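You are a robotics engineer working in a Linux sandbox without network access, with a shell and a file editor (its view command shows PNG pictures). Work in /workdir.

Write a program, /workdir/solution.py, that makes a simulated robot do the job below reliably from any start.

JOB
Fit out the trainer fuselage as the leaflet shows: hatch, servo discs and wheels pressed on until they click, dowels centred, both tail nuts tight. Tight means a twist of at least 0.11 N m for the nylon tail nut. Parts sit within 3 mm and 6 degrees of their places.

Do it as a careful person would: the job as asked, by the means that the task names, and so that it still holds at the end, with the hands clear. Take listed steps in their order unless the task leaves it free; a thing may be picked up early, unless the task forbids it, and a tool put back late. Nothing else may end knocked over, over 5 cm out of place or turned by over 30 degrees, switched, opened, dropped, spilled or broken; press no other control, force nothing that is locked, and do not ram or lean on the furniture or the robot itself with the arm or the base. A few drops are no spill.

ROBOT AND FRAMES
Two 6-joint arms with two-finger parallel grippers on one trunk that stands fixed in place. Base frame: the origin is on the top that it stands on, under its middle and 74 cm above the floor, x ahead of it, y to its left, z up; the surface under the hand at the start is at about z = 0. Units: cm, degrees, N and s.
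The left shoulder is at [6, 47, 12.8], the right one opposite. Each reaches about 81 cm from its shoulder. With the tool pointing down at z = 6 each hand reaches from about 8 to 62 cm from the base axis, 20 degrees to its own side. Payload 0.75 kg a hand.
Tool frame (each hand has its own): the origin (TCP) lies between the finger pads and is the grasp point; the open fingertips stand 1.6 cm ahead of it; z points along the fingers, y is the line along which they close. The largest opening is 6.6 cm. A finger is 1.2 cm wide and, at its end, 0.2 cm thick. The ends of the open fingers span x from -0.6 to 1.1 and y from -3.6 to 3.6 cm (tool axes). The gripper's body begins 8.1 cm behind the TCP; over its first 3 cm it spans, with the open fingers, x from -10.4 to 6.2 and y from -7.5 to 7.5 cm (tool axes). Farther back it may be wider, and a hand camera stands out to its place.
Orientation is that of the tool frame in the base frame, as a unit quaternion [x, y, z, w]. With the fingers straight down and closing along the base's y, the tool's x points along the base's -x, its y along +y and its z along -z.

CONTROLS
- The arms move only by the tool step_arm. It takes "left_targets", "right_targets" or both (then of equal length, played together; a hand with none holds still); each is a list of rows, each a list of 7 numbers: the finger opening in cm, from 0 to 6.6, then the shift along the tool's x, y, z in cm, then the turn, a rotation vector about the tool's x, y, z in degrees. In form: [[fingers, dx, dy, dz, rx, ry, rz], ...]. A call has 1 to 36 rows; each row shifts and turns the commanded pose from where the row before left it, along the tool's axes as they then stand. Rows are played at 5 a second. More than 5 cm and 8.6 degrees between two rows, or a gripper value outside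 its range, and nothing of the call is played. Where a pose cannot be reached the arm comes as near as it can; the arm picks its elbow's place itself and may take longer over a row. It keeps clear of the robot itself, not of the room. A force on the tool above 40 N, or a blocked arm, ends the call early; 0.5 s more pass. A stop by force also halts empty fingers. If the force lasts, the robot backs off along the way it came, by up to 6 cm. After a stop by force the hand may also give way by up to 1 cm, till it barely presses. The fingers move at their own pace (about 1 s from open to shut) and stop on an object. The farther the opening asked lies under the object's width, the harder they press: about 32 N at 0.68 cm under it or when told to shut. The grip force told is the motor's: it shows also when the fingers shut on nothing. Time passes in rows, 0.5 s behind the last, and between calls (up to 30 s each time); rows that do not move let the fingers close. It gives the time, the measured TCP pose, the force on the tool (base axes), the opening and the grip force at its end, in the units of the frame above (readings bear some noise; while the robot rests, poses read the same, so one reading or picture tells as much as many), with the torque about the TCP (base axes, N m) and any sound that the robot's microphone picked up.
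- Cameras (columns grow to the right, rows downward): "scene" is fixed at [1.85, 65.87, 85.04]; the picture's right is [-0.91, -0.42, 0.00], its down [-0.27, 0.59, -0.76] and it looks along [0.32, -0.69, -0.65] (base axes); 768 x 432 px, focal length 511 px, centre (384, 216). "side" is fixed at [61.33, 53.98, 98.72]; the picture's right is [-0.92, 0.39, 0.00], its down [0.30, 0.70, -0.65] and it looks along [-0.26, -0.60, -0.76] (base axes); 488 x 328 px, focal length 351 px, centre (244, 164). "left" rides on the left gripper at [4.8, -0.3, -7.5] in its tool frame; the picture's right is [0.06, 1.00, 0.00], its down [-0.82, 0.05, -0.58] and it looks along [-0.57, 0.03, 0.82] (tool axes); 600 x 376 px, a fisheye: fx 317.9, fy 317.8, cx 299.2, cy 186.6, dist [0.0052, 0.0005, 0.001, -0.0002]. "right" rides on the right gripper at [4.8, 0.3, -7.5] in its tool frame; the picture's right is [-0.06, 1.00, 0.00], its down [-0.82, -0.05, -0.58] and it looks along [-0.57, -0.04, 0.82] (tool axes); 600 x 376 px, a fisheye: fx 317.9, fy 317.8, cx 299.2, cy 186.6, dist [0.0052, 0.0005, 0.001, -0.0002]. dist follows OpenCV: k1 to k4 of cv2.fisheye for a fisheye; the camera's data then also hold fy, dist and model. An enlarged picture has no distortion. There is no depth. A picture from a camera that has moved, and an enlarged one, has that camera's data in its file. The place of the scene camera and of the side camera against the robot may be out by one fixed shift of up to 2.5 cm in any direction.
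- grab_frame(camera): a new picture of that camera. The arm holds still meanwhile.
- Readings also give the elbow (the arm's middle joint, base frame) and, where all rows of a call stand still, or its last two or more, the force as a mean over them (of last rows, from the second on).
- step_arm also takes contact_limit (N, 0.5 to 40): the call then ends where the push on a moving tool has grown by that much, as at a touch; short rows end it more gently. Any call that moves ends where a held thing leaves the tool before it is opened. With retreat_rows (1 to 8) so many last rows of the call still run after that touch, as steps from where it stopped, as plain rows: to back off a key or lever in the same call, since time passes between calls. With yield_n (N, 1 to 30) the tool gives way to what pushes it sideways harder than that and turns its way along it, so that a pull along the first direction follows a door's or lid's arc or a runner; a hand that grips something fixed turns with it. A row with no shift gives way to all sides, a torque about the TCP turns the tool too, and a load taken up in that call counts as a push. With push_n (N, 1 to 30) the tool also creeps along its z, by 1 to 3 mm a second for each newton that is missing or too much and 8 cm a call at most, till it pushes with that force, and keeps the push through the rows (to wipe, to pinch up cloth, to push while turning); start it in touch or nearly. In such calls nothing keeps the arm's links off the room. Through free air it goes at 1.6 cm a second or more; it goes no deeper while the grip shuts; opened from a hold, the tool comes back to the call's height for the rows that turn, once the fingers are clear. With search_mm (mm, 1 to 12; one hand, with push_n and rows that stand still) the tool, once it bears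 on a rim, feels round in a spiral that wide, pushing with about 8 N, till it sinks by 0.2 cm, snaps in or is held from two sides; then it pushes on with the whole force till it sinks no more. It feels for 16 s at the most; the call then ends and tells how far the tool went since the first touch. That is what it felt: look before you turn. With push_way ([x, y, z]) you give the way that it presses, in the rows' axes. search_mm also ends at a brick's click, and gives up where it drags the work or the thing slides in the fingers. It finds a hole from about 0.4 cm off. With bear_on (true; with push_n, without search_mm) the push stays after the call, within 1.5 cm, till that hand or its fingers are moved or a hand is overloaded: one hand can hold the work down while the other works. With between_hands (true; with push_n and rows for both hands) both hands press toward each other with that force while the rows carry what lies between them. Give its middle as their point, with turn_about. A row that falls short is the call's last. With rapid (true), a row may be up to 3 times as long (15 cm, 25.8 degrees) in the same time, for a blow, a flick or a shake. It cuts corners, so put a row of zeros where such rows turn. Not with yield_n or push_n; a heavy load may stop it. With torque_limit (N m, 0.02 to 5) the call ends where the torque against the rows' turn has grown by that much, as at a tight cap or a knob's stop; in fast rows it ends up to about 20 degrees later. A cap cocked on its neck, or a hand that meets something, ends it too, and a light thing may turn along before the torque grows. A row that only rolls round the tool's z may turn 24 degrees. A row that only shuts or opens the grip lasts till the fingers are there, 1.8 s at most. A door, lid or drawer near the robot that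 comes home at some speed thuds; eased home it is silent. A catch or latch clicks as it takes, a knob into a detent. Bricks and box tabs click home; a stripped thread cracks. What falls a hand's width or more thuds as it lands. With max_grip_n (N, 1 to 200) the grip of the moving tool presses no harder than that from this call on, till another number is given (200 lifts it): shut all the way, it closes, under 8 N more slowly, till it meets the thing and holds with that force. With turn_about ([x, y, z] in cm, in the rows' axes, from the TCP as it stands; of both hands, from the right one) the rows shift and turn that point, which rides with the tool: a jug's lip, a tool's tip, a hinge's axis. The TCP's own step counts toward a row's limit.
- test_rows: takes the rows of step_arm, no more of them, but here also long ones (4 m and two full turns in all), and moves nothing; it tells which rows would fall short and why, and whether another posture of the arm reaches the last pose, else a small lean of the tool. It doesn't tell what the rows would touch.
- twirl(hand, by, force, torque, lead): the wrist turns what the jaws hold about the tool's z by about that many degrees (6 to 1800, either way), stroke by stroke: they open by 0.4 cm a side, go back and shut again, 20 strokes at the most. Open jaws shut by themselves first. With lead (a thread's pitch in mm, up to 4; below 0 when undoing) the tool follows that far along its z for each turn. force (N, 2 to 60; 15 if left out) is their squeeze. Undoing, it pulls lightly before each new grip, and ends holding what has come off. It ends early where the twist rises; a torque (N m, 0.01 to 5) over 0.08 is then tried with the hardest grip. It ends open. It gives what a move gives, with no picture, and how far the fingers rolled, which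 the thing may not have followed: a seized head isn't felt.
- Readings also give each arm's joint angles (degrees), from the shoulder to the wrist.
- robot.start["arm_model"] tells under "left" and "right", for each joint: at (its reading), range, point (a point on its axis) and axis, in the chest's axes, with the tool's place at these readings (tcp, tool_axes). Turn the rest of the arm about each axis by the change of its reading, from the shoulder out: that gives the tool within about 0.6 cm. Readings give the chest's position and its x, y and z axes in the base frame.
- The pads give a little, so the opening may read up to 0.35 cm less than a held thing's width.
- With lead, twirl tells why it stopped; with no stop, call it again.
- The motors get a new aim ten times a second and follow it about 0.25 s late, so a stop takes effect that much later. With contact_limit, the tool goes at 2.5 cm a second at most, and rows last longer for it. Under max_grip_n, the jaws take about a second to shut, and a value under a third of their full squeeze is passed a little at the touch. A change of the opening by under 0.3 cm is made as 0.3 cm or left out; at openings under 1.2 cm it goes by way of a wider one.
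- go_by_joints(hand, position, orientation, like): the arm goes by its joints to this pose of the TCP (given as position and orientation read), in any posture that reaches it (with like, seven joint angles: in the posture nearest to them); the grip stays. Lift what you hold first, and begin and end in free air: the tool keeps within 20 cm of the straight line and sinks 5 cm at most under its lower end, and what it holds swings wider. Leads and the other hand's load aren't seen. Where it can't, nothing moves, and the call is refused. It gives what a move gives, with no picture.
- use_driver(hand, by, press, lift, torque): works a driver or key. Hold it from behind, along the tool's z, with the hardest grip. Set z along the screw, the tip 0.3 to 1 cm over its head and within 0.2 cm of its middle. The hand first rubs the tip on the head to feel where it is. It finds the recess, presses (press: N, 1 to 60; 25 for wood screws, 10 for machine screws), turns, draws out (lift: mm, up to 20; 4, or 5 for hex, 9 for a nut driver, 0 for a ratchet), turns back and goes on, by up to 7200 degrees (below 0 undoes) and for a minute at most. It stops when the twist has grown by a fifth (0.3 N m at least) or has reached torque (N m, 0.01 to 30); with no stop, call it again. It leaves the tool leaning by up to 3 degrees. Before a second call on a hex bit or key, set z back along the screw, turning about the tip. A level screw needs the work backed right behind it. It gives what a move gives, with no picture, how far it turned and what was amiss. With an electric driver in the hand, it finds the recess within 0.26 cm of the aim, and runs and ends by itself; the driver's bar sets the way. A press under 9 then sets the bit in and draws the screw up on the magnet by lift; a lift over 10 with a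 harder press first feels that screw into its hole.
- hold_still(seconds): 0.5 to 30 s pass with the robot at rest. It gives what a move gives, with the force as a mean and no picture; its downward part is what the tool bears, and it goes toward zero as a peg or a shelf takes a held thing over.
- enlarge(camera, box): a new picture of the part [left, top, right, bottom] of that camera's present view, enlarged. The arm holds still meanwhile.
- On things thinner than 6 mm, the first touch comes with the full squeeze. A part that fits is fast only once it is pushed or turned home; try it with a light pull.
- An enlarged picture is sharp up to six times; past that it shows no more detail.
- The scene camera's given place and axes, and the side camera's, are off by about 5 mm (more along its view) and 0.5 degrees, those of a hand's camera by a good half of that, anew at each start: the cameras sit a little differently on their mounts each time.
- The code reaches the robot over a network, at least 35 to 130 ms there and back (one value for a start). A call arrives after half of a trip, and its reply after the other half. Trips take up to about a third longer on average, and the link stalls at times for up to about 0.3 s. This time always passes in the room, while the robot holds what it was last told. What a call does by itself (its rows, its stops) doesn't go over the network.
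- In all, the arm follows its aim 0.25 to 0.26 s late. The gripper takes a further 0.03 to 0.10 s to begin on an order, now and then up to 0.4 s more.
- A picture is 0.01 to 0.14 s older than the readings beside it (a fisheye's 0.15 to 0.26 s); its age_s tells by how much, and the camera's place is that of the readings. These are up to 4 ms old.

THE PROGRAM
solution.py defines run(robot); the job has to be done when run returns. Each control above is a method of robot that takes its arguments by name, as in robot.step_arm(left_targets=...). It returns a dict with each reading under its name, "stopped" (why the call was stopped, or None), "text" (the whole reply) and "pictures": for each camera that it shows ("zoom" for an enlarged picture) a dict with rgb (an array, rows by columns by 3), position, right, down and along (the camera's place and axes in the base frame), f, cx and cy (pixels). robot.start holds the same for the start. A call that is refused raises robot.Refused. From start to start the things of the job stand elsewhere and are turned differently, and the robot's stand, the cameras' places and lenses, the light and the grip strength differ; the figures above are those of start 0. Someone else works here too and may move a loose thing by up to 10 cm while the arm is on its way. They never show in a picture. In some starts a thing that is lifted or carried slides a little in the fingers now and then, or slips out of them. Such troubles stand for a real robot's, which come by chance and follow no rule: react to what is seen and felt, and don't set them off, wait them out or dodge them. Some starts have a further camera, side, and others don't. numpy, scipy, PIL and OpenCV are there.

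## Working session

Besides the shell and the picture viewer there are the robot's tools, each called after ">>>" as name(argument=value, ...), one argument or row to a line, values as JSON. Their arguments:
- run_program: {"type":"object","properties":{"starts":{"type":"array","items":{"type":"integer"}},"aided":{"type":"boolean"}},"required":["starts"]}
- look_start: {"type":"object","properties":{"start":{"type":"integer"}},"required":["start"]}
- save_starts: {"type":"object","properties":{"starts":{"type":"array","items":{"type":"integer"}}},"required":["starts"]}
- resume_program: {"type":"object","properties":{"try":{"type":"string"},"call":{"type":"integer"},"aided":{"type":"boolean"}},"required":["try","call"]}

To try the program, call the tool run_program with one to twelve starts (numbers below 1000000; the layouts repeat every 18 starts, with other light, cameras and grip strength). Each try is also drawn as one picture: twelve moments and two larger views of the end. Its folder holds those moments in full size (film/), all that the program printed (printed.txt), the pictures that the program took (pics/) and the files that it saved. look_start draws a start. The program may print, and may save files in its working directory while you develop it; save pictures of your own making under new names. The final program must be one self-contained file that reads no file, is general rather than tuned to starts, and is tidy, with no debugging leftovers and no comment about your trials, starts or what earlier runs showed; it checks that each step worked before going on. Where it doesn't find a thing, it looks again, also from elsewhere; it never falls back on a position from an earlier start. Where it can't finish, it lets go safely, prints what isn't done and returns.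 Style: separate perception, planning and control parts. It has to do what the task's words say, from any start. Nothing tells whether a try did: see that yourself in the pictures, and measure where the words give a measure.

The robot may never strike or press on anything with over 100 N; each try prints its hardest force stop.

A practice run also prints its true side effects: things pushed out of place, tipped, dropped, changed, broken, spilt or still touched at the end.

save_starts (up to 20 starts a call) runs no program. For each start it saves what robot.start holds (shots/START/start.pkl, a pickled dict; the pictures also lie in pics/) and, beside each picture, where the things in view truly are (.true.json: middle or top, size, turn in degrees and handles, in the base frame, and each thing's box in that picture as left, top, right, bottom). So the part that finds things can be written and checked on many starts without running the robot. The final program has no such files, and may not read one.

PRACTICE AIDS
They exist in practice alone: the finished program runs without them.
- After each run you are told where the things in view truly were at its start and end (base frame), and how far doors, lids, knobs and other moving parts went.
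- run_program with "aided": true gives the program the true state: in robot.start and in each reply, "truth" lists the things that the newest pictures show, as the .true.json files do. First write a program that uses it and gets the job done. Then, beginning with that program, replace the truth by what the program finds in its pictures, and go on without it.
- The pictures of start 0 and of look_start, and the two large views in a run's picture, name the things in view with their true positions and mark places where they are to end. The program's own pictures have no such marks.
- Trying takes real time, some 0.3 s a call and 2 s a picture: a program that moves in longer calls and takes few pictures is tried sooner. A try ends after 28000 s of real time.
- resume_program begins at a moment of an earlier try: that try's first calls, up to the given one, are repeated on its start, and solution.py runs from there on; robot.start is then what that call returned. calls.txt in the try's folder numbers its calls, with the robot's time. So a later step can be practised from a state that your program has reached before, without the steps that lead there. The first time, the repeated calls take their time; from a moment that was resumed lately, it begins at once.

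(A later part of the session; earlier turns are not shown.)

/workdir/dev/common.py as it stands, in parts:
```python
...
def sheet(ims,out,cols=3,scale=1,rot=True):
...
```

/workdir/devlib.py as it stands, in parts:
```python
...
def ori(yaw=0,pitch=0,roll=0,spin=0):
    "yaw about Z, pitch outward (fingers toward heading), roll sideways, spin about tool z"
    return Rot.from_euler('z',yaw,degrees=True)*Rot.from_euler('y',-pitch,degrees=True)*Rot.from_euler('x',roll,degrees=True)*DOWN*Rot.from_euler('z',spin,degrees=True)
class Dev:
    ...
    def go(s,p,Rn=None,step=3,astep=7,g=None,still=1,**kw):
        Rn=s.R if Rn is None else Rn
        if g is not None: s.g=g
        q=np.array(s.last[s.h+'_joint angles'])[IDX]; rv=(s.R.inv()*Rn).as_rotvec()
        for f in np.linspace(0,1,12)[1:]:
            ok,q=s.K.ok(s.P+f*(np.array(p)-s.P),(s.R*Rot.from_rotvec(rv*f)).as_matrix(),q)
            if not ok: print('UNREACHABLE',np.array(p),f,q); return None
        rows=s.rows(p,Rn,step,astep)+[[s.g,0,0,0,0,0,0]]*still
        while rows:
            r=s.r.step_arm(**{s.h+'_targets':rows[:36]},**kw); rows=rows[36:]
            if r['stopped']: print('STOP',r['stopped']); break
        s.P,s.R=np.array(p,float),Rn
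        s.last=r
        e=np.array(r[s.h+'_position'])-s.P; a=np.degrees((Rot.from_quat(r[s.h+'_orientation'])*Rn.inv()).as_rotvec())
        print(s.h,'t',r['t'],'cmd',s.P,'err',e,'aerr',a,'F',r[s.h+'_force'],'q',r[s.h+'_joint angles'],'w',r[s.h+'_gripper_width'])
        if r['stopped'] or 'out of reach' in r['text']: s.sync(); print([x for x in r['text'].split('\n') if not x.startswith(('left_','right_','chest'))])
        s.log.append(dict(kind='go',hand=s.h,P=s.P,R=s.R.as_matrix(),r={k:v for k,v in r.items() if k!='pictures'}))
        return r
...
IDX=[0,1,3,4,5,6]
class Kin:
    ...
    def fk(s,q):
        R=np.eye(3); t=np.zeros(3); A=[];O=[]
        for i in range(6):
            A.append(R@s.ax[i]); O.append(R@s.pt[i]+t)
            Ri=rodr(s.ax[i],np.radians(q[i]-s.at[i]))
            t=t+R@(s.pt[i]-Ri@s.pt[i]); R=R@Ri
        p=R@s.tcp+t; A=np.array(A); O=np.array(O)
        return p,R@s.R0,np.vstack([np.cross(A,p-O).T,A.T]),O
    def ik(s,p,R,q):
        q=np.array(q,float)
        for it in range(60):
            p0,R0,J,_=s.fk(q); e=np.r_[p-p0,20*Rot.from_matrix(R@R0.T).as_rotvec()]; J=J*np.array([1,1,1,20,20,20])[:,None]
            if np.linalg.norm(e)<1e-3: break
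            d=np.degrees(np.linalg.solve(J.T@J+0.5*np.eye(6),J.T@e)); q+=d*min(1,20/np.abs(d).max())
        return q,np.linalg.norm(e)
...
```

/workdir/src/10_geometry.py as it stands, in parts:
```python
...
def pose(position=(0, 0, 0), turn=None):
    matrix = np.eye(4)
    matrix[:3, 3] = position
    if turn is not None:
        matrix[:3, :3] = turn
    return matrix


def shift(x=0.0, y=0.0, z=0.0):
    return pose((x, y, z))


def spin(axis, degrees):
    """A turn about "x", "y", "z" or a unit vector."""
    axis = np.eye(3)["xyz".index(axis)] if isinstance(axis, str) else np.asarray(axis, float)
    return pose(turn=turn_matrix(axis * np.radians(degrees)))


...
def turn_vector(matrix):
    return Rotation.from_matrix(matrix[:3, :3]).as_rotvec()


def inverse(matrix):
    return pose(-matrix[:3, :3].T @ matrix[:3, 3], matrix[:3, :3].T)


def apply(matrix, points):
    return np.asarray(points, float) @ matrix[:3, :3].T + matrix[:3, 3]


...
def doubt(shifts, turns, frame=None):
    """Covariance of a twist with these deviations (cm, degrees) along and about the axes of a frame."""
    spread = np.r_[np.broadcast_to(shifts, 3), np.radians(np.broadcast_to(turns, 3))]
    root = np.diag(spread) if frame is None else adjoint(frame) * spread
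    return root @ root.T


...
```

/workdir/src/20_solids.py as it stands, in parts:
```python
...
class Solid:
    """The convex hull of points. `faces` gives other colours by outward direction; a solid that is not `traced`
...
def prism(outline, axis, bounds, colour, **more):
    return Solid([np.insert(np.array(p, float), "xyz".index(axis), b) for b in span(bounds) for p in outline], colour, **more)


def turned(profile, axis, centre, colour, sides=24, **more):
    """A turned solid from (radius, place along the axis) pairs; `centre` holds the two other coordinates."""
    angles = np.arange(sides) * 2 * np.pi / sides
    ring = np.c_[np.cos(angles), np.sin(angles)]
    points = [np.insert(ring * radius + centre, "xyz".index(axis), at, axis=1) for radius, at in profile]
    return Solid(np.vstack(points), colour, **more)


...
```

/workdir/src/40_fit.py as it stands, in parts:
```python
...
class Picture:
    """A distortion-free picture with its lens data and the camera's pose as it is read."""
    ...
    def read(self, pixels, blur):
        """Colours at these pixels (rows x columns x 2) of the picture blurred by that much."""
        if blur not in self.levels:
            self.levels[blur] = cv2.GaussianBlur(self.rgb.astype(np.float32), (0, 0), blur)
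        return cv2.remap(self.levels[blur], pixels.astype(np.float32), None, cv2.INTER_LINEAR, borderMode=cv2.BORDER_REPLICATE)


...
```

```bash
cd /workdir; cat > src/30_shapes.py <<'E'

# The fuselage's frame: origin on the table under the firewall, x towards the nose, y to the aircraft's left.
RIM, TRAY, BAY_FLOOR, TAIL_SEAT = 13.0, 11.4, 8.2, 13.2
POCKETS = ((-16.0, 1.55, 2.65), (-21.0, 1.45, 2.3), (-25.5, 1.05, 2.05), (-29.9, 1.05, 2.05), (-34.3, 1.05, 2.05))
DOWEL_HOLES, DOWEL_HEIGHT = (-13.4, -37.6), 12.1
STUD_X, STUD_Y, STUD_TOP = -55.5, 3.3, 15.4
AXLE_X, AXLE_Z, COLLAR_Y, AXLE_END = -9.5, 4.0, 8.8, 11.0


def fuselage_shape():
    tray = dict(z=(TRAY - 0.5, TRAY), colour="brown", faces=[(UP, "ply")])
    solids = [box(x, 7.2, (6, RIM), "ply") for x in ((-0.5, 0), (-12.5, -12), (-39, -38.5))]
    front = -12.5
    for x, half_length, half_width in POCKETS:
        solids.append(box((x + half_length, front), 7.2, **tray))
        front = x - half_length
        solids += [box((front, x + half_length), (side * half_width, side * 3.6), **tray) for side in (1, -1)]
    solids += [
        box((-38.5, front), 7.2, **tray),
        box((-23.5, -12.5), 7.2, (6, 9.9), "foam", traced=False),
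        box((-38.5, -23.5), 7.2, (6, 6.4), "foam", traced=False),
        box((-12, -0.5), 7.2, (6, BAY_FLOOR), "ply"),
        box((-2.5, -2.0), 4.3, (BAY_FLOOR, 8.9), "black"),
        box((-11.7, -11.2), 4.3, (BAY_FLOOR, 8.9), "black"),
        Solid([(x, side * y, z) for x, y, heights in ((-39, 4, (6, RIM)), (-59.5, 0.9, (10.7, 12.8)))
               for side in (1, -1) for z in heights], "red"),
        box((-58.5, -52.5), 9.0, (12.9, TAIL_SEAT), "ply"),
        box((-45.5, -1.5), 11.0, (0, 1), "brown"),
        rod(1.4, "z", (2.2, 0), (9, 14), "steel", sides=12, traced=False),
    ]
    for x in (-4.0, -32.5):
        solids.append(box((x - 0.75, x + 0.75), 8.0, (1, 6), "brown"))
        solids += [box((x - 0.75, x + 0.75), (side * 4.02, side * 5.2), (1, 8.5), "brown") for side in (1, -1)]
    for side in (1, -1):
        outward = np.array([0, side, 0])
        leg = (AXLE_X - 1.1, AXLE_X + 1.1)
        solids += [
            box((-39, 0), (side * 3.6, side * 4.01), (6, RIM), "ply", faces=[(outward, "white"), (-outward, "lining")]),
            box((-39, 0), (side * 4.0, side * 4.015), (8.72, 10.62), "red"),
            box((-39, 0), (side * 4.0, side * 4.015), (7.88, 8.32), "navy"),
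            box((-5.23, -2.0), (side * 2.12, side * 2.63), (BAY_FLOOR, 8.9), "black"),
            box((-11.7, -8.46), (side * 2.12, side * 2.63), (BAY_FLOOR, 8.9), "black"),
            turned([(0.2, TAIL_SEAT), (0.2, STUD_TOP - 0.15), (0.11, STUD_TOP)], "z", (STUD_X, side * STUD_Y), "steel", sides=12),
            prism([(side * 3.5, 6.1), (side * 8.5, 5.13), (side * 8.5, 4.83), (side * 3.5, 5.8)], "x", leg, "steel"),
            box(leg, (side * 8.2, side * 8.5), (3.0, 5.13), "steel"),
            rod(0.5, "y", (AXLE_X, AXLE_Z), (side * 8.5, side * COLLAR_Y), "steel", sides=16),
            turned([(0.19, side * COLLAR_Y), (0.19, side * (AXLE_END - 0.2)), (0.1, side * AXLE_END)], "y", (AXLE_X, AXLE_Z),
                   "steel", sides=12),
        ]
        solids += [rod(0.35, "y", (x, DOWEL_HEIGHT), (side * 3.595, side * 4.015), "hole") for x in DOWEL_HOLES]
    return solids

E
sed -i "s/'20_solids','40_fit'/'20_solids','30_shapes','40_fit'/" dev/common.py
cat > dev/wave.py <<'E'
exec(open('/workdir/dev/common.py').read()); exec(open('/workdir/devlib.py').read())
import glob
run=sorted(glob.glob('runs/*_start0'))[-1]
L=pickle.load(open(run+'/log.pkl','rb')); K=Kin(pickle.load(open('shots/0/start.pkl','rb')),'right')
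F=fuselage_shape(); W=shift(43.6,2.9,0)@spin('z',90); g=None
print([ (l['box'],l['pic']['f'],l['pic']['rgb'].shape,l['r']['right_gripper_width']) for l in L if l['kind']=='pic' and l['tag']=='finger' and l['hand']=='right'])
for l in L:
    if l['kind']=='go': go=l
    elif l['tag']=='wave':
        r=l['r']; q=np.array(r['right_joint angles'])[IDX]; pic=Picture(l['pic'])
        qm=K.ik(np.array(r['right_position']),Rot.from_quat(r['right_orientation']).as_matrix(),q)[0]
        if g is None: g=inverse(pic.camera)@W; cov=doubt(1,3); q0=None
        else: g=inverse(pic.camera)@Wm; cov=doubt(.3,.7)
        f=fit([pic],F,g,cov); Wm=pic.camera@f.pose
        if q0 is None: q0=go['qc']; W0=Wm; print(q0)
        D=inverse(pic.camera)@W0@inverse(f.pose); tool=pose(r['right_position'],Rot.from_quat(r['right_orientation']).as_matrix()); D=inverse(tool)@pic.camera@D@inverse(pic.camera)@tool
        print('%.1f'%(go.get('qc',q0)-q0)[0],qm-q0,r['right_force'],D[:3,3],np.degrees(turn_vector(D)),'%.2f'%f.quality)
fp=[l for l in L if l['kind']=='pic' and l['tag']=='finger' and l['hand']=='right' and l['box']]
sheet([l['pic']['rgb'] for l in fp[0:2]+fp[4:8]+fp[10:12]],'v/a.png',4,.7,False)
E
python3 dev/wave.py
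```

```text
[([0, 0, 600, 376], 177.6, (600, 600, 3), 6.6), ([170, 70, 430, 330], 642.2, (600, 600, 3), 6.6), (None, 317.9, (376, 600, 3), 6.6), ([0, 0, 600, 376], 177.6, (600, 600, 3), 5.0), ([170, 70, 430, 330], 642.2, (600, 600, 3), 5.0), ([0, 0, 600, 376], 177.6, (600, 600, 3), 3.5), ([170, 70, 430, 330], 642.2, (600, 600, 3), 3.5), ([0, 0, 600, 376], 177.6, (600, 600, 3), 2.0), ([170, 70, 430, 330], 642.2, (600, 600, 3), 2.0), (None, 317.9, (376, 600, 3), 2.0), ([0, 0, 600, 376], 177.6, (600, 600, 3), 1.0), ([170, 70, 430, 330], 642.2, (600, 600, 3), 1.0), ([0, 0, 600, 376], 177.6, (600, 600, 3), 0.0), ([170, 70, 430, 330], 642.2, (600, 600, 3), 0.0)]
[24.68  9.49 85.16  0.01 85.39 14.63]
0.0 [ 0.26  0.16 -0.89 -0.16  0.3   0.29] [0.4, 0.0, 2.9] [-0.  0. -0.] [-0.  0. -0.] 0.77
0.2 [ 0.33  0.26 -0.66 -0.25  0.37  0.37] [2.9, 1.4, 2.9] [0.03 0.01 0.01] [-0.01 -0.01 -0.06] 0.76
0.4 [ 0.31  0.24 -0.52  0.16  0.71  0.31] [3.5, 1.6, 1.6] [0.02 0.   0.01] [ 0.05  0.05 -0.01] 0.75
0.6 [ 0.34  0.18 -0.02  0.17  0.63  0.46] [4.8, 2.2, 1.0] [0.02 0.02 0.01] [ 0.08  0.05 -0.05] 0.75
0.8 [ 0.35  0.17 -0.01  0.69  1.05  0.55] [4.8, 1.3, 0.8] [ 0.04 -0.    0.01] [ 0.06  0.07 -0.04] 0.76
1.0 [0.75 0.07 0.34 0.67 1.05 0.94] [6.9, 2.5, 1.7] [ 0.03  0.02 -0.  ] [ 0.06  0.08 -0.06] 0.78
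1.2 [ 0.88 -0.13  0.65  1.01  1.17  1.05] [6.3, 1.7, 1.6] [ 0.05 -0.    0.  ] [ 0.07  0.07 -0.06] 0.79
1.4 [ 1.23 -0.53  0.97  1.34  1.75  1.49] [0.4, -0.3, -0.7] [ 0.02 -0.02  0.01] [ 0.05  0.14 -0.05] 0.76
1.6 [ 1.47 -0.55  0.92  1.35  1.81  1.85] [7.1, 3.1, 1.0] [ 0.05 -0.04 -0.03] [ 0.03  0.19 -0.07] 0.76
1.4 [ 1.47 -0.57  0.93  1.35  1.82  1.86] [2.3, 0.8, -0.3] [ 0.04 -0.04 -0.03] [ 0.03  0.19 -0.07] 0.76
1.2 [ 1.43 -0.6   0.92  1.37  1.61  1.46] [0.0, 2.0, -0.3] [ 0.11 -0.06 -0.04] [0.09 0.42 0.05] 0.77
1.0 [ 1.39 -0.64  1.    0.83  1.16  1.34] [1.4, 1.8, -0.2] [ 0.04 -0.04 -0.04] [-0.01  0.12 -0.06] 0.77
0.8 [ 1.21 -0.65  0.99  0.9   1.03  1.16] [-2.7, -0.7, -2.0] [ 0.04 -0.02 -0.02] [ 0.07  0.09 -0.04] 0.79
0.6 [ 0.94 -0.57  0.65  0.7   1.13  0.8 ] [-5.3, -1.5, -1.8] [ 0.06  0.04 -0.  ] [-0.15  0.14 -0.02] 0.80
0.4 [ 0.77 -0.31  0.45  0.55  1.    0.52] [-5.7, -2.2, -2.4] [ 0.02 -0.03 -0.01] [ 0.05  0.07 -0.04] 0.78
0.2 [ 0.62 -0.2   0.32  0.24  0.53  0.27] [-4.8, -2.3, -2.5] [ 0.03 -0.01 -0.01] [ 0.06  0.05 -0.07] 0.76
0.0 [ 0.26 -0.06  0.28  0.13  0.47  0.38] [-6.3, -2.1, -2.1] [ 0.03 -0.01  0.02] [ 0.07  0.08 -0.03] 0.77
-0.2 [ 0.24  0.15  0.04 -0.28  0.03  0.28] [-6.5, -2.8, -1.7] [0.03 0.01 0.  ] [-0.02  0.02 -0.06] 0.77
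-0.4 [-0.07  0.53 -0.46 -0.29  0.15 -0.03] [-6.6, -1.4, -2.1] [0.04 0.01 0.04] [ 0.01 -0.   -0.06] 0.75
-0.6 [-0.24  0.73 -0.75 -0.58  0.1  -0.29] [-5.9, -2.1, -2.0] [0.05 0.   0.05] [ 0.04  0.04 -0.03] 0.74
-0.8 [-0.59  1.12 -1.11 -0.58  0.07 -0.64] [-6.0, -1.8, -2.0] [0.04 0.04 0.06] [ 0.05  0.09 -0.04] 0.72
-1.0 [-0.65  1.08 -1.06 -0.95 -0.67 -0.78] [-3.0, -0.4, 0.0] [0.01 0.04 0.02] [-0.01  0.18 -0.05] 0.78
-1.2 [-0.91  1.2  -1.14 -0.95 -0.71 -1.04] [-5.3, -2.2, -1.7] [-0.02  0.05  0.03] [-0.02  0.2  -0.06] 0.80
-1.4 [-1.    1.42 -1.26 -1.31 -0.8  -1.32] [-5.8, -2.4, -2.5] [0.03 0.05 0.03] [-0.01  0.21 -0.07] 0.80
-1.6 [-1.26  1.46 -1.23 -1.53 -1.53 -1.56] [-4.6, -1.1, -1.4] [0.01 0.05 0.06] [-0.06  0.15 -0.09] 0.81
-1.4 [-1.3   1.53 -1.32 -1.45 -0.94 -1.5 ] [-4.7, -2.3, -2.5] [-0.    0.04  0.05] [-0.04  0.18 -0.1 ] 0.81
-1.2 [-1.28  1.46 -1.24 -1.49 -1.05 -1.13] [-0.6, 0.0, 0.2] [0.01 0.05 0.06] [-0.04  0.17 -0.1 ] 0.80
-1.0 [-1.25  1.51 -1.34 -1.09 -0.53 -1.02] [-2.2, -1.6, -1.9] [0.01 0.02 0.05] [-0.01  0.24 -0.07] 0.80
-0.8 [-1.08  1.51 -1.36 -1.09 -0.51 -0.74] [5.7, 1.3, 0.7] [0.01 0.03 0.04] [ 0.    0.22 -0.08] 0.80
-0.6 [-0.81  1.55 -1.35 -0.69 -0.07 -0.5 ] [1.4, 0.9, -0.1] [0.01 0.06 0.04] [ 0.03  0.15 -0.04] 0.77
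-0.4 [-0.62  1.54 -1.29 -0.65 -0.02 -0.32] [4.9, 3.0, 1.4] [0.03 0.05 0.04] [ 0.06  0.06 -0.05] 0.75
-0.2 [-0.41  1.34 -0.83 -0.25 -0.19 -0.15] [6.4, 2.3, 2.9] [0.05 0.03 0.03] [ 0.08  0.06 -0.06] 0.73
0.0 [-0.19  0.82 -0.3  -0.36 -0.15  0.08] [5.7, 2.4, 0.3] [-0.02  0.03  0.03] [ 0.01 -0.14 -0.18] 0.76
0.2 [-0.21  0.73 -0.35  0.19  0.16  0.13] [7.3, 3.3, 1.2] [0.03 0.04 0.03] [-0.01  0.03 -0.08] 0.76
0.4 [ 0.04  0.61 -0.23  0.17  0.78  0.27] [5.4, 1.3, -0.4] [0.05 0.   0.03] [ 0.06  0.07 -0.06] 0.76
0.6 [ 0.2   0.47 -0.17  0.58  0.95  0.51] [7.3, 3.5, 1.7] [ 0.01 -0.04  0.  ] [ 0.1   0.07 -0.05] 0.76
0.8 [0.51 0.07 0.41 0.63 0.87 0.71] [7.1, 1.8, 1.2] [0.04 0.   0.02] [ 0.05  0.09 -0.06] 0.77
1.0 [ 0.75 -0.16  0.66  1.04  0.95  1.03] [4.5, 2.7, 1.7] [ 0.03 -0.01 -0.02] [ 0.11  0.07 -0.04] 0.79
1.2 [ 0.99 -0.27  0.8   0.98  1.07  1.16] [5.0, 1.8, -0.2] [ 0.01 -0.02  0.  ] [ 0.03  0.02 -0.19] 0.79
1.4 [ 1.1  -0.39  0.94  1.37  1.75  1.36] [4.1, 1.3, 0.6] [ 0.04  0.01 -0.01] [ 0.05  0.2  -0.06] 0.77
1.6 [ 1.28 -0.54  1.05  1.34  1.67  1.66] [5.5, 2.1, 0.8] [ 0.05 -0.01 -0.02] [ 0.07  0.19 -0.04] 0.76
0.0 [ 1.37 -0.65  1.16  1.34  1.68  1.63] [4.4, 1.3, 0.9] [ 0.02 -0.03 -0.03] [ 0.03  0.19 -0.07] 0.77
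```

View /workdir/v/a.png

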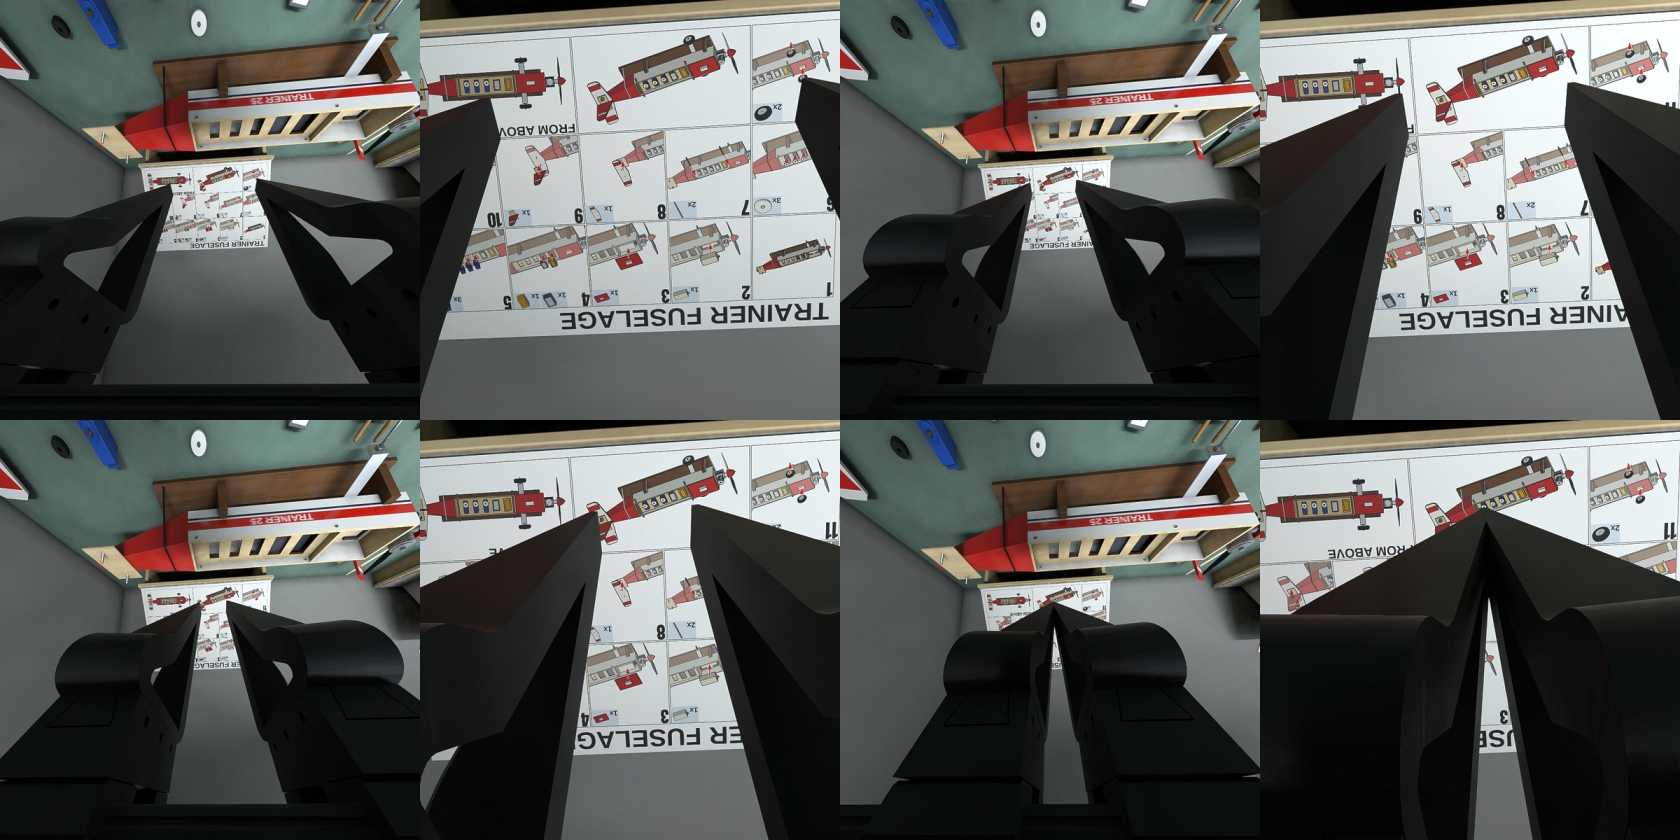

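```bash
cd /workdir; cat > body.py <<'E'
def run(robot):
    log=[]
    a=Dev(robot,'right',log)
    def play(qs):
        rows=[]
        for q in qs:
            p,R,_,_=a.K.fk(q); R=Rot.from_matrix(R)
            rows.append([6.6]+list(a.R.inv().apply(p-a.P))+list(np.degrees((a.R.inv()*R).as_rotvec()))); a.P,a.R=p,R
        a.last=r=robot.step_arm(right_targets=rows); return r
    def meas(q):
        r=a.last; return a.K.ik(np.array(r['right_position']),Rot.from_quat(r['right_orientation']).as_matrix(),q)[0]
    def show(tag,q0):
        r=a.last; print(tag,'t',r['t'],'dp(mm)',10*(np.array(r['right_position'])-a.K.fk(q0)[0]),'dq',meas(q0)-q0,'F',r['right_force'],r['right_moment'])
    a.go([42,-30,24],ori(10,0)); a.go([43,-30,19],ori(10,0))
    q0=a.K.ik(a.P,a.R.as_matrix(),np.array(a.last['right_joint angles'])[IDX])[0]
    for j in (0,4):
        for d in list(np.arange(0,1.01,.07)):
            play([q0+d*np.eye(6)[j]]); show('ramp%d %.2f'%(j,d),q0)
        play([q0])
    up=a.K.ik(a.P+[0,0,1.5],a.R.as_matrix(),q0)[0]
    for k in range(6):
        play([up,up]+[up+(q0-up)*f for f in(.25,.5,.75,1)]); show('down',q0)
    for k in range(2): play([q0]*3); show('rest',q0)
    off=np.array([1,-1.5,1.5,1,1,1])
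    for k in range(6):
        play([q0+off,q0+off]+[q0+off*f for f in(.75,.5,.25,0)]); show('uni',q0)
    for k in range(5):
        play([q0+off,q0+off,q0]); show('step',q0)
    rng=np.random.default_rng(0)
    amp=np.array([.9,1.6,1.3,1,1,1])
    for k in range(6):
        play([q0+rng.normal(0,1,6)]*2+[q0+amp*(-1)**i*(1-i/12) for i in range(13)]); show('dither',q0)
    for k in range(6):
        play([q0+rng.normal(0,1,6)]*2+[q0+amp*(-1)**(i//2)*(1-i/20)*.7 for i in range(21)]); show('dither2',q0)
    for k in range(2): play([q0]*3); show('rest',q0)
E
cat devlib.py body.py | sed 's/^        print(s.h,/        if 0: print(s.h,/' > solution.py
```

```text
(no output)
```

>>> run_program(
  starts=[0],
)

```text
start 0: the program ran to its end; ended at 111 s after 67 calls; force stops 0; side effects: none; picture: runs/009_start0/film.png
truly, at the start (base frame, cm): fuel tank middle [38.7, 19.0, 1.9], turned -83.0 degrees; receiver pack middle [27.3, -24.6, 1.4], turned -107.0 degrees; radio receiver middle [31.6, -19.0, 0.9], turned -101.0 degrees; tray servo middle [21.3, -30.7, 2.1], turned -113.0 degrees; tray servo middle [24.6, -38.7, 2.1], turned -91.0 degrees; tray servo middle [32.5, -47.5, 2.1], turned -87.0 degrees; wing dowel middle [29.9, -6.2, 1.9], turned -95.0 degrees; wing dowel middle [29.6, -9.4, 1.9], turned -95.0 degrees; tailplane middle [25.3, -65.3, 2.1], turned -100.0 degrees; tail fin middle [61.1, 17.4, 5.6], turned -122.0 degrees; tank hatch middle [30.8, 5.4, 1.1], turned -84.0 degrees; servo disc middle [29.3, -33.5, 0.5], turned -83.0 degrees; servo disc middle [34.6, -33.6, 0.5], turned -89.0 degrees; servo disc middle [30.9, -39.3, 0.5], turned -101.0 degrees; nylon tail nut middle [33.5, -54.9, 0.6], turned -64.0 degrees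; nylon tail nut middle [19.2, -47.1, 0.6], turned -58.0 degrees
truly, at the end (base frame, cm): fuel tank middle [38.7, 19.0, 1.9], turned -83.0 degrees; receiver pack middle [27.3, -24.6, 1.4], turned -107.0 degrees; radio receiver middle [31.6, -19.0, 0.9], turned -101.0 degrees; tray servo middle [21.3, -30.7, 2.1], turned -113.0 degrees; tray servo middle [24.6, -38.7, 2.1], turned -91.0 degrees; tray servo middle [32.5, -47.5, 2.1], turned -87.0 degrees; wing dowel middle [29.9, -6.2, 1.9], turned -95.0 degrees; wing dowel middle [29.6, -9.4, 1.9], turned -95.0 degrees; tailplane middle [25.3, -65.3, 2.1], turned -100.0 degrees; tail fin middle [61.1, 17.4, 5.6], turned -122.0 degrees; tank hatch middle [30.8, 5.4, 1.1], turned -84.0 degrees; servo disc middle [29.3, -33.5, 0.5], turned -83.0 degrees; servo disc middle [34.6, -33.6, 0.5], turned -89.0 degrees; servo disc middle [30.9, -39.3, 0.5], turned -101.0 degrees; nylon tail nut middle [33.5, -54.9, 0.6], turned -64.0 degrees; nylon tail nut middle [19.2, -47.1, 0.6], turned -58.0 degrees
.6, -1.9, -2.1] [0.01, 0.09, -0.07]
uni t 48.9 dp(mm) [-2.2  1.  -1.2] dq [0.16 0.08 0.13 0.2  0.34 0.16] F [-5.1, -2.1, -1.9] [0.0, 0.04, -0.08]
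uni t 50.6 dp(mm) [-1.2  0.7 -1.2] dq [ 0.12  0.25 -0.12  0.09  0.44 -0.1 ] F [-6.0, -1.9, -2.2] [0.04, 0.07, -0.04]
step t 51.8 dp(mm) [-2.1  1.4 -1.6] dq [ 0.24  0.23 -0.01  0.13  0.46  0.02] F [-6.0, -1.3, -1.9] [0.03, 0.08, -0.08]
step t 52.9 dp(mm) [-2.1  1.7 -1.7] dq [ 0.28  0.26 -0.03  0.13  0.45  0.06] F [-5.3, -1.9, -2.3] [0.02, 0.07, -0.05]
step t 54.1 dp(mm) [-3.   1.1 -0.4] dq [0.26 0.03 0.04 0.13 0.62 0.03] F [-6.3, -2.6, -2.4] [0.02, 0.09, -0.07]
step t 55.2 dp(mm) [-3.2  0.9 -0.5] dq [ 0.19 -0.04  0.16  0.23  0.53 -0.04] F [-6.2, -2.9, -3.0] [0.02, 0.07, -0.07]
step t 56.4 dp(mm) [-2.1  1.  -1. ] dq [ 0.14  0.17 -0.03  0.23  0.51 -0.09] F [-6.1, -2.1, -2.6] [0.02, 0.11, -0.08]
dither t 60.0 dp(mm) [ 2.4  0.  -2.4] dq [-0.14  0.71 -0.51  0.01  0.16 -0.13] F [3.9, 2.2, 1.5] [-0.06, 0.08, -0.03]
dither t 63.5 dp(mm) [ 1.3  0.1 -2.8] dq [-0.03  0.63 -0.32 -0.06  0.2  -0.13] F [-0.4, -0.2, -1.0] [0.01, -0.05, 0.04]
dither t 67.1 dp(mm) [ 0.4  0.3 -1.5] dq [ 0.04  0.71 -0.68 -0.05  0.84 -0.05] F [-2.6, -1.4, -0.9] [0.0, 0.0, -0.03]
dither t 70.7 dp(mm) [ 0.6  0.8 -3.1] dq [ 0.15  0.59 -0.21 -0.17  0.17 -0.16] F [2.4, 0.1, -0.6] [0.0, 0.05, 0.0]
dither t 74.2 dp(mm) [ 0.2  1.2 -4.5] dq [ 0.1   0.85 -0.29  0.09  0.38 -0.24] F [-0.2, 0.7, -1.0] [0.0, -0.03, -0.04]
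dither t 77.8 dp(mm) [ 0.   1.3 -2.8] dq [ 0.09  0.69 -0.4   0.16  0.51 -0.37] F [1.2, 0.7, -1.5] [-0.01, 0.05, 0.02]
dither2 t 83.0 dp(mm) [ 1.1  0.3 -1.9] dq [ 0.06  0.62 -0.48 -0.17  0.41 -0.03] F [1.4, 0.2, -0.9] [-0.02, 0.08, 0.05]
dither2 t 88.1 dp(mm) [ 1.8  1.3 -0.7] dq [ 0.18  0.66 -0.77 -0.25  0.44 -0.01] F [1.0, 0.2, 1.0] [0.0, 0.06, 0.04]
dither2 t 93.3 dp(mm) [1.  1.3 0. ] dq [ 0.07  0.43 -0.59  0.08  0.37 -0.15] F [1.3, 0.8, 1.7] [-0.04, 0.06, 0.0]
dither2 t 98.5 dp(mm) [ 1.3  1.6 -1. ] dq [ 0.19  0.82 -0.93 -0.13  0.76  0.1 ] F [0.3, 1.7, 0.8] [-0.03, 0.05, -0.01]
dither2 t 103.6 dp(mm) [ 2.2  1.  -0.9] dq [ 0.15  0.81 -0.93 -0.32  0.6   0.19] F [2.4, 0.4, 0.7] [-0.03, 0.06, 0.03]
dither2 t 108.8 dp(mm) [-0.5  2.9 -0.9] dq [ 0.39  0.66 -0.72  0.02  0.79  0.18] F [-1.3, 0.2, -1.0] [0.03, 0.08, -0.06]
rest t 110.0 dp(mm) [-0.4  2.9 -0.9] dq [ 0.38  0.67 -0.74  0.02  0.8   0.17] F [-0.6, -0.1, -0.6] [-0.01, 0.09, -0.04]
rest t 111.1 dp(mm) [-0.3  2.8 -0.8] dq [ 0.37  0.68 -0.77  0.02  0.82  0.15] F [-1.6, 0.0, -0.6] [0.0, 0.07, -0.05]
```

```bash
cd /workdir; head -48 runs/009_start0/printed.txt
```

```text
ramp0 0.00 t 3.5 dp(mm) [-1.9  3.4  4. ] dq [ 0.48 -0.31 -0.34  0.14  0.36  0.6 ] F [0.3, 1.0, 3.1] [-0.02, 0.09, -0.05]
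ramp0 0.07 t 4.3 dp(mm) [-2.1  3.7  3.3] dq [ 0.56 -0.22 -0.34  0.07  0.41  0.69] F [-1.1, 0.8, 1.0] [-0.04, 0.08, -0.04]
ramp0 0.14 t 5.0 dp(mm) [-2.1  3.6  3.1] dq [ 0.55 -0.22 -0.29  0.07  0.37  0.68] F [-1.0, 0.4, 1.0] [0.02, 0.06, -0.03]
ramp0 0.21 t 5.8 dp(mm) [-0.8  4.   2.9] dq [ 0.49 -0.06 -0.48  0.14  0.24  0.04] F [0.2, 1.6, 1.5] [-0.04, 0.06, -0.07]
ramp0 0.28 t 6.6 dp(mm) [-0.8  4.   2.7] dq [ 0.49 -0.05 -0.45  0.14  0.2   0.04] F [0.2, 0.7, 2.6] [0.0, 0.02, -0.05]
ramp0 0.35 t 7.3 dp(mm) [-0.8  3.9  2.6] dq [ 0.48 -0.06 -0.42  0.14  0.18  0.03] F [-0.2, 0.7, 1.6] [-0.01, 0.08, -0.06]
ramp0 0.42 t 8.1 dp(mm) [-0.6  4.   2.5] dq [ 0.52 -0.16 -0.26  0.06 -0.09  0.07] F [0.3, -1.1, 2.0] [-0.01, 0.09, -0.03]
ramp0 0.49 t 8.9 dp(mm) [-0.7  3.9  2.4] dq [ 0.49 -0.11 -0.31  0.1   0.02  0.04] F [-0.6, 1.0, 2.6] [-0.01, 0.07, -0.04]
ramp0 0.56 t 9.6 dp(mm) [-0.8  3.9  2.2] dq [ 0.5  -0.13 -0.25  0.1  -0.03  0.05] F [-0.1, -0.3, 1.1] [-0.03, 0.09, -0.01]
ramp0 0.63 t 10.4 dp(mm) [-0.8  3.9  2.1] dq [ 0.5  -0.13 -0.23  0.1  -0.05  0.05] F [-1.0, -1.1, 0.2] [-0.01, -0.05, 0.07]
ramp0 0.70 t 11.1 dp(mm) [-0.9  3.9  2. ] dq [ 0.5  -0.14 -0.19  0.1  -0.07  0.05] F [-0.8, 0.1, 0.3] [0.01, -0.02, 0.0]
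ramp0 0.77 t 11.9 dp(mm) [-1.4  3.4  1.1] dq [ 0.44  0.06 -0.29  0.15  0.3  -0.01] F [-2.6, -1.1, 0.8] [-0.01, -0.07, -0.04]
ramp0 0.84 t 12.7 dp(mm) [-1.5  3.4  1. ] dq [ 0.45  0.05 -0.25  0.15  0.28 -0.  ] F [-2.4, -1.4, -1.4] [0.0, -0.07, -0.06]
ramp0 0.91 t 13.4 dp(mm) [-1.7  3.7  1. ] dq [ 0.5   0.03 -0.24  0.15  0.27  0.05] F [-2.6, -3.1, -1.3] [0.03, -0.08, -0.02]
ramp0 0.98 t 14.2 dp(mm) [-2.1  4.2  1.1] dq [ 0.59  0.   -0.22  0.15  0.28  0.14] F [-2.4, -1.1, -0.6] [0.02, -0.06, 0.0]
ramp4 0.00 t 15.7 dp(mm) [-1.1  2.8  0.5] dq [ 0.33  0.15 -0.3   0.19  0.33 -0.01] F [-4.4, -0.9, -0.9] [0.01, 0.0, -0.02]
ramp4 0.07 t 16.5 dp(mm) [-0.9  2.5  0.5] dq [ 0.28  0.16 -0.31  0.19  0.33 -0.06] F [-3.3, -0.8, -1.0] [-0.03, -0.01, -0.1]
ramp4 0.14 t 17.3 dp(mm) [-0.9  2.4  0.5] dq [ 0.27  0.15 -0.3   0.19  0.33  0.04] F [-1.6, -0.9, -0.9] [-0.03, -0.03, -0.03]
ramp4 0.21 t 18.0 dp(mm) [-0.8  2.4  0.5] dq [ 0.26  0.17 -0.32  0.19  0.33  0.04] F [-1.9, 0.0, -0.8] [0.01, -0.06, -0.05]
ramp4 0.28 t 18.8 dp(mm) [-0.7  2.   0.5] dq [ 0.21  0.15 -0.3   0.19  0.33 -0.02] F [-2.4, -0.3, -0.7] [0.04, -0.03, -0.06]
ramp4 0.35 t 19.5 dp(mm) [-0.5  1.6  0.4] dq [ 0.14  0.15 -0.29  0.19  0.31 -0.08] F [0.2, 0.5, 0.1] [-0.03, 0.01, -0.07]
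ramp4 0.42 t 20.3 dp(mm) [-0.5  1.5  0.4] dq [ 0.18  0.17 -0.31  0.08  0.35 -0.04] F [0.8, 0.9, 0.1] [0.01, 0.01, -0.04]
ramp4 0.49 t 21.1 dp(mm) [-2.3  0.5 -0.2] dq [ 0.15  0.28 -0.33  0.09  1.   -0.07] F [-4.1, -1.1, -1.6] [0.0, -0.02, -0.06]
ramp4 0.56 t 21.8 dp(mm) [-2.2  0.5 -0.1] dq [ 0.15  0.29 -0.37  0.09  1.02 -0.07] F [-3.9, -1.4, -1.9] [0.01, -0.07, -0.08]
ramp4 0.63 t 22.6 dp(mm) [-2.2  0.5 -0.1] dq [ 0.15  0.29 -0.37  0.09  1.02 -0.07] F [-0.9, 0.4, -0.4] [-0.07, 0.04, -0.09]
ramp4 0.70 t 23.3 dp(mm) [-2.2  0.4 -0.1] dq [ 0.14  0.28 -0.36  0.09  1.02 -0.08] F [-1.7, 0.2, -0.3] [-0.02, 0.05, -0.05]
ramp4 0.77 t 24.1 dp(mm) [-2.1  0.4 -0.2] dq [ 0.13  0.3  -0.37  0.09  1.01 -0.09] F [0.6, 1.9, 1.1] [-0.05, 0.08, -0.06]
ramp4 0.84 t 24.9 dp(mm) [-2.1  0.4 -0.2] dq [ 0.13  0.3  -0.37  0.09  1.01 -0.09] F [1.7, 0.7, 1.4] [-0.03, 0.05, -0.07]
ramp4 0.91 t 25.6 dp(mm) [-2.1  0.3 -0.3] dq [ 0.12  0.3  -0.34  0.09  0.99 -0.1 ] F [0.9, 0.9, 1.6] [-0.02, 0.06, -0.03]
ramp4 0.98 t 26.4 dp(mm) [-2.1  0.3 -0.4] dq [ 0.12  0.3  -0.32  0.09  0.97 -0.1 ] F [1.1, 0.5, 1.9] [-0.03, 0.02, -0.06]
down t 28.9 dp(mm) [2.  2.  2.4] dq [ 0.09  0.21 -0.74  0.1   0.13 -0.13] F [2.5, 0.8, 2.8] [-0.06, 0.03, 0.04]
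down t 30.7 dp(mm) [2.  1.9 2.7] dq [ 0.06  0.27 -0.88  0.14  0.32 -0.17] F [1.8, 0.8, 2.1] [-0.02, 0.05, 0.04]
down t 32.4 dp(mm) [1.3 1.6 0.9] dq [ 0.09  0.24 -0.51  0.07  0.11 -0.01] F [3.2, 1.3, 2.1] [-0.04, 0.07, 0.06]
down t 34.2 dp(mm) [1.3 1.5 0.8] dq [ 0.08  0.24 -0.48  0.07  0.09 -0.02] F [2.9, 1.7, 2.0] [-0.01, 0.05, 0.05]
down t 36.0 dp(mm) [1.7 1.5 1.7] dq [ 0.02  0.2  -0.6   0.14  0.1  -0.09] F [2.5, 1.1, 1.7] [-0.03, 0.05, 0.04]
down t 37.7 dp(mm) [1.8 1.5 1.6] dq [ 0.02  0.22 -0.6   0.14  0.09  0.02] F [2.7, 1.6, 2.5] [-0.05, 0.02, 0.05]
rest t 38.9 dp(mm) [1.7 1.4 1.4] dq [-0.01  0.27 -0.63  0.18  0.18 -0.01] F [3.0, 0.7, 2.1] [-0.03, 0.04, 0.03]
rest t 40.0 dp(mm) [1.7 1.3 1.2] dq [-0.02  0.26 -0.59  0.18  0.14 -0.02] F [1.6, 1.8, 2.1] [-0.05, 0.05, 0.08]
uni t 41.8 dp(mm) [-2.4  1.2 -1.5] dq [0.23 0.16 0.07 0.13 0.45 0.13] F [-5.1, -1.7, -1.4] [0.04, 0.1, -0.06]
uni t 43.6 dp(mm) [-3.2  0.7 -1. ] dq [ 0.27 -0.    0.19  0.02  0.53  0.06] F [-6.0, -2.4, -2.6] [0.02, 0.08, -0.01]
uni t 45.3 dp(mm) [-2.7  0.4 -0.6] dq [ 0.08 -0.17  0.34  0.26  0.22 -0.15] F [-5.7, -2.0, -2.7] [0.03, 0.07, -0.09]
uni t 47.1 dp(mm) [-2.2  1.2 -1.8] dq [0.24 0.13 0.17 0.09 0.28 0.36] F [-5.6, -1.9, -2.1] [0.01, 0.09, -0.07]
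uni t 48.9 dp(mm) [-2.2  1.  -1.2] dq [0.16 0.08 0.13 0.2  0.34 0.16] F [-5.1, -2.1, -1.9] [0.0, 0.04, -0.08]
uni t 50.6 dp(mm) [-1.2  0.7 -1.2] dq [ 0.12  0.25 -0.12  0.09  0.44 -0.1 ] F [-6.0, -1.9, -2.2] [0.04, 0.07, -0.04]
step t 51.8 dp(mm) [-2.1  1.4 -1.6] dq [ 0.24  0.23 -0.01  0.13  0.46  0.02] F [-6.0, -1.3, -1.9] [0.03, 0.08, -0.08]
step t 52.9 dp(mm) [-2.1  1.7 -1.7] dq [ 0.28  0.26 -0.03  0.13  0.45  0.06] F [-5.3, -1.9, -2.3] [0.02, 0.07, -0.05]
step t 54.1 dp(mm) [-3.   1.1 -0.4] dq [0.26 0.03 0.04 0.13 0.62 0.03] F [-6.3, -2.6, -2.4] [0.02, 0.09, -0.07]
step t 55.2 dp(mm) [-3.2  0.9 -0.5] dq [ 0.19 -0.04  0.16  0.23  0.53 -0.04] F [-6.2, -2.9, -3.0] [0.02, 0.07, -0.07]
```

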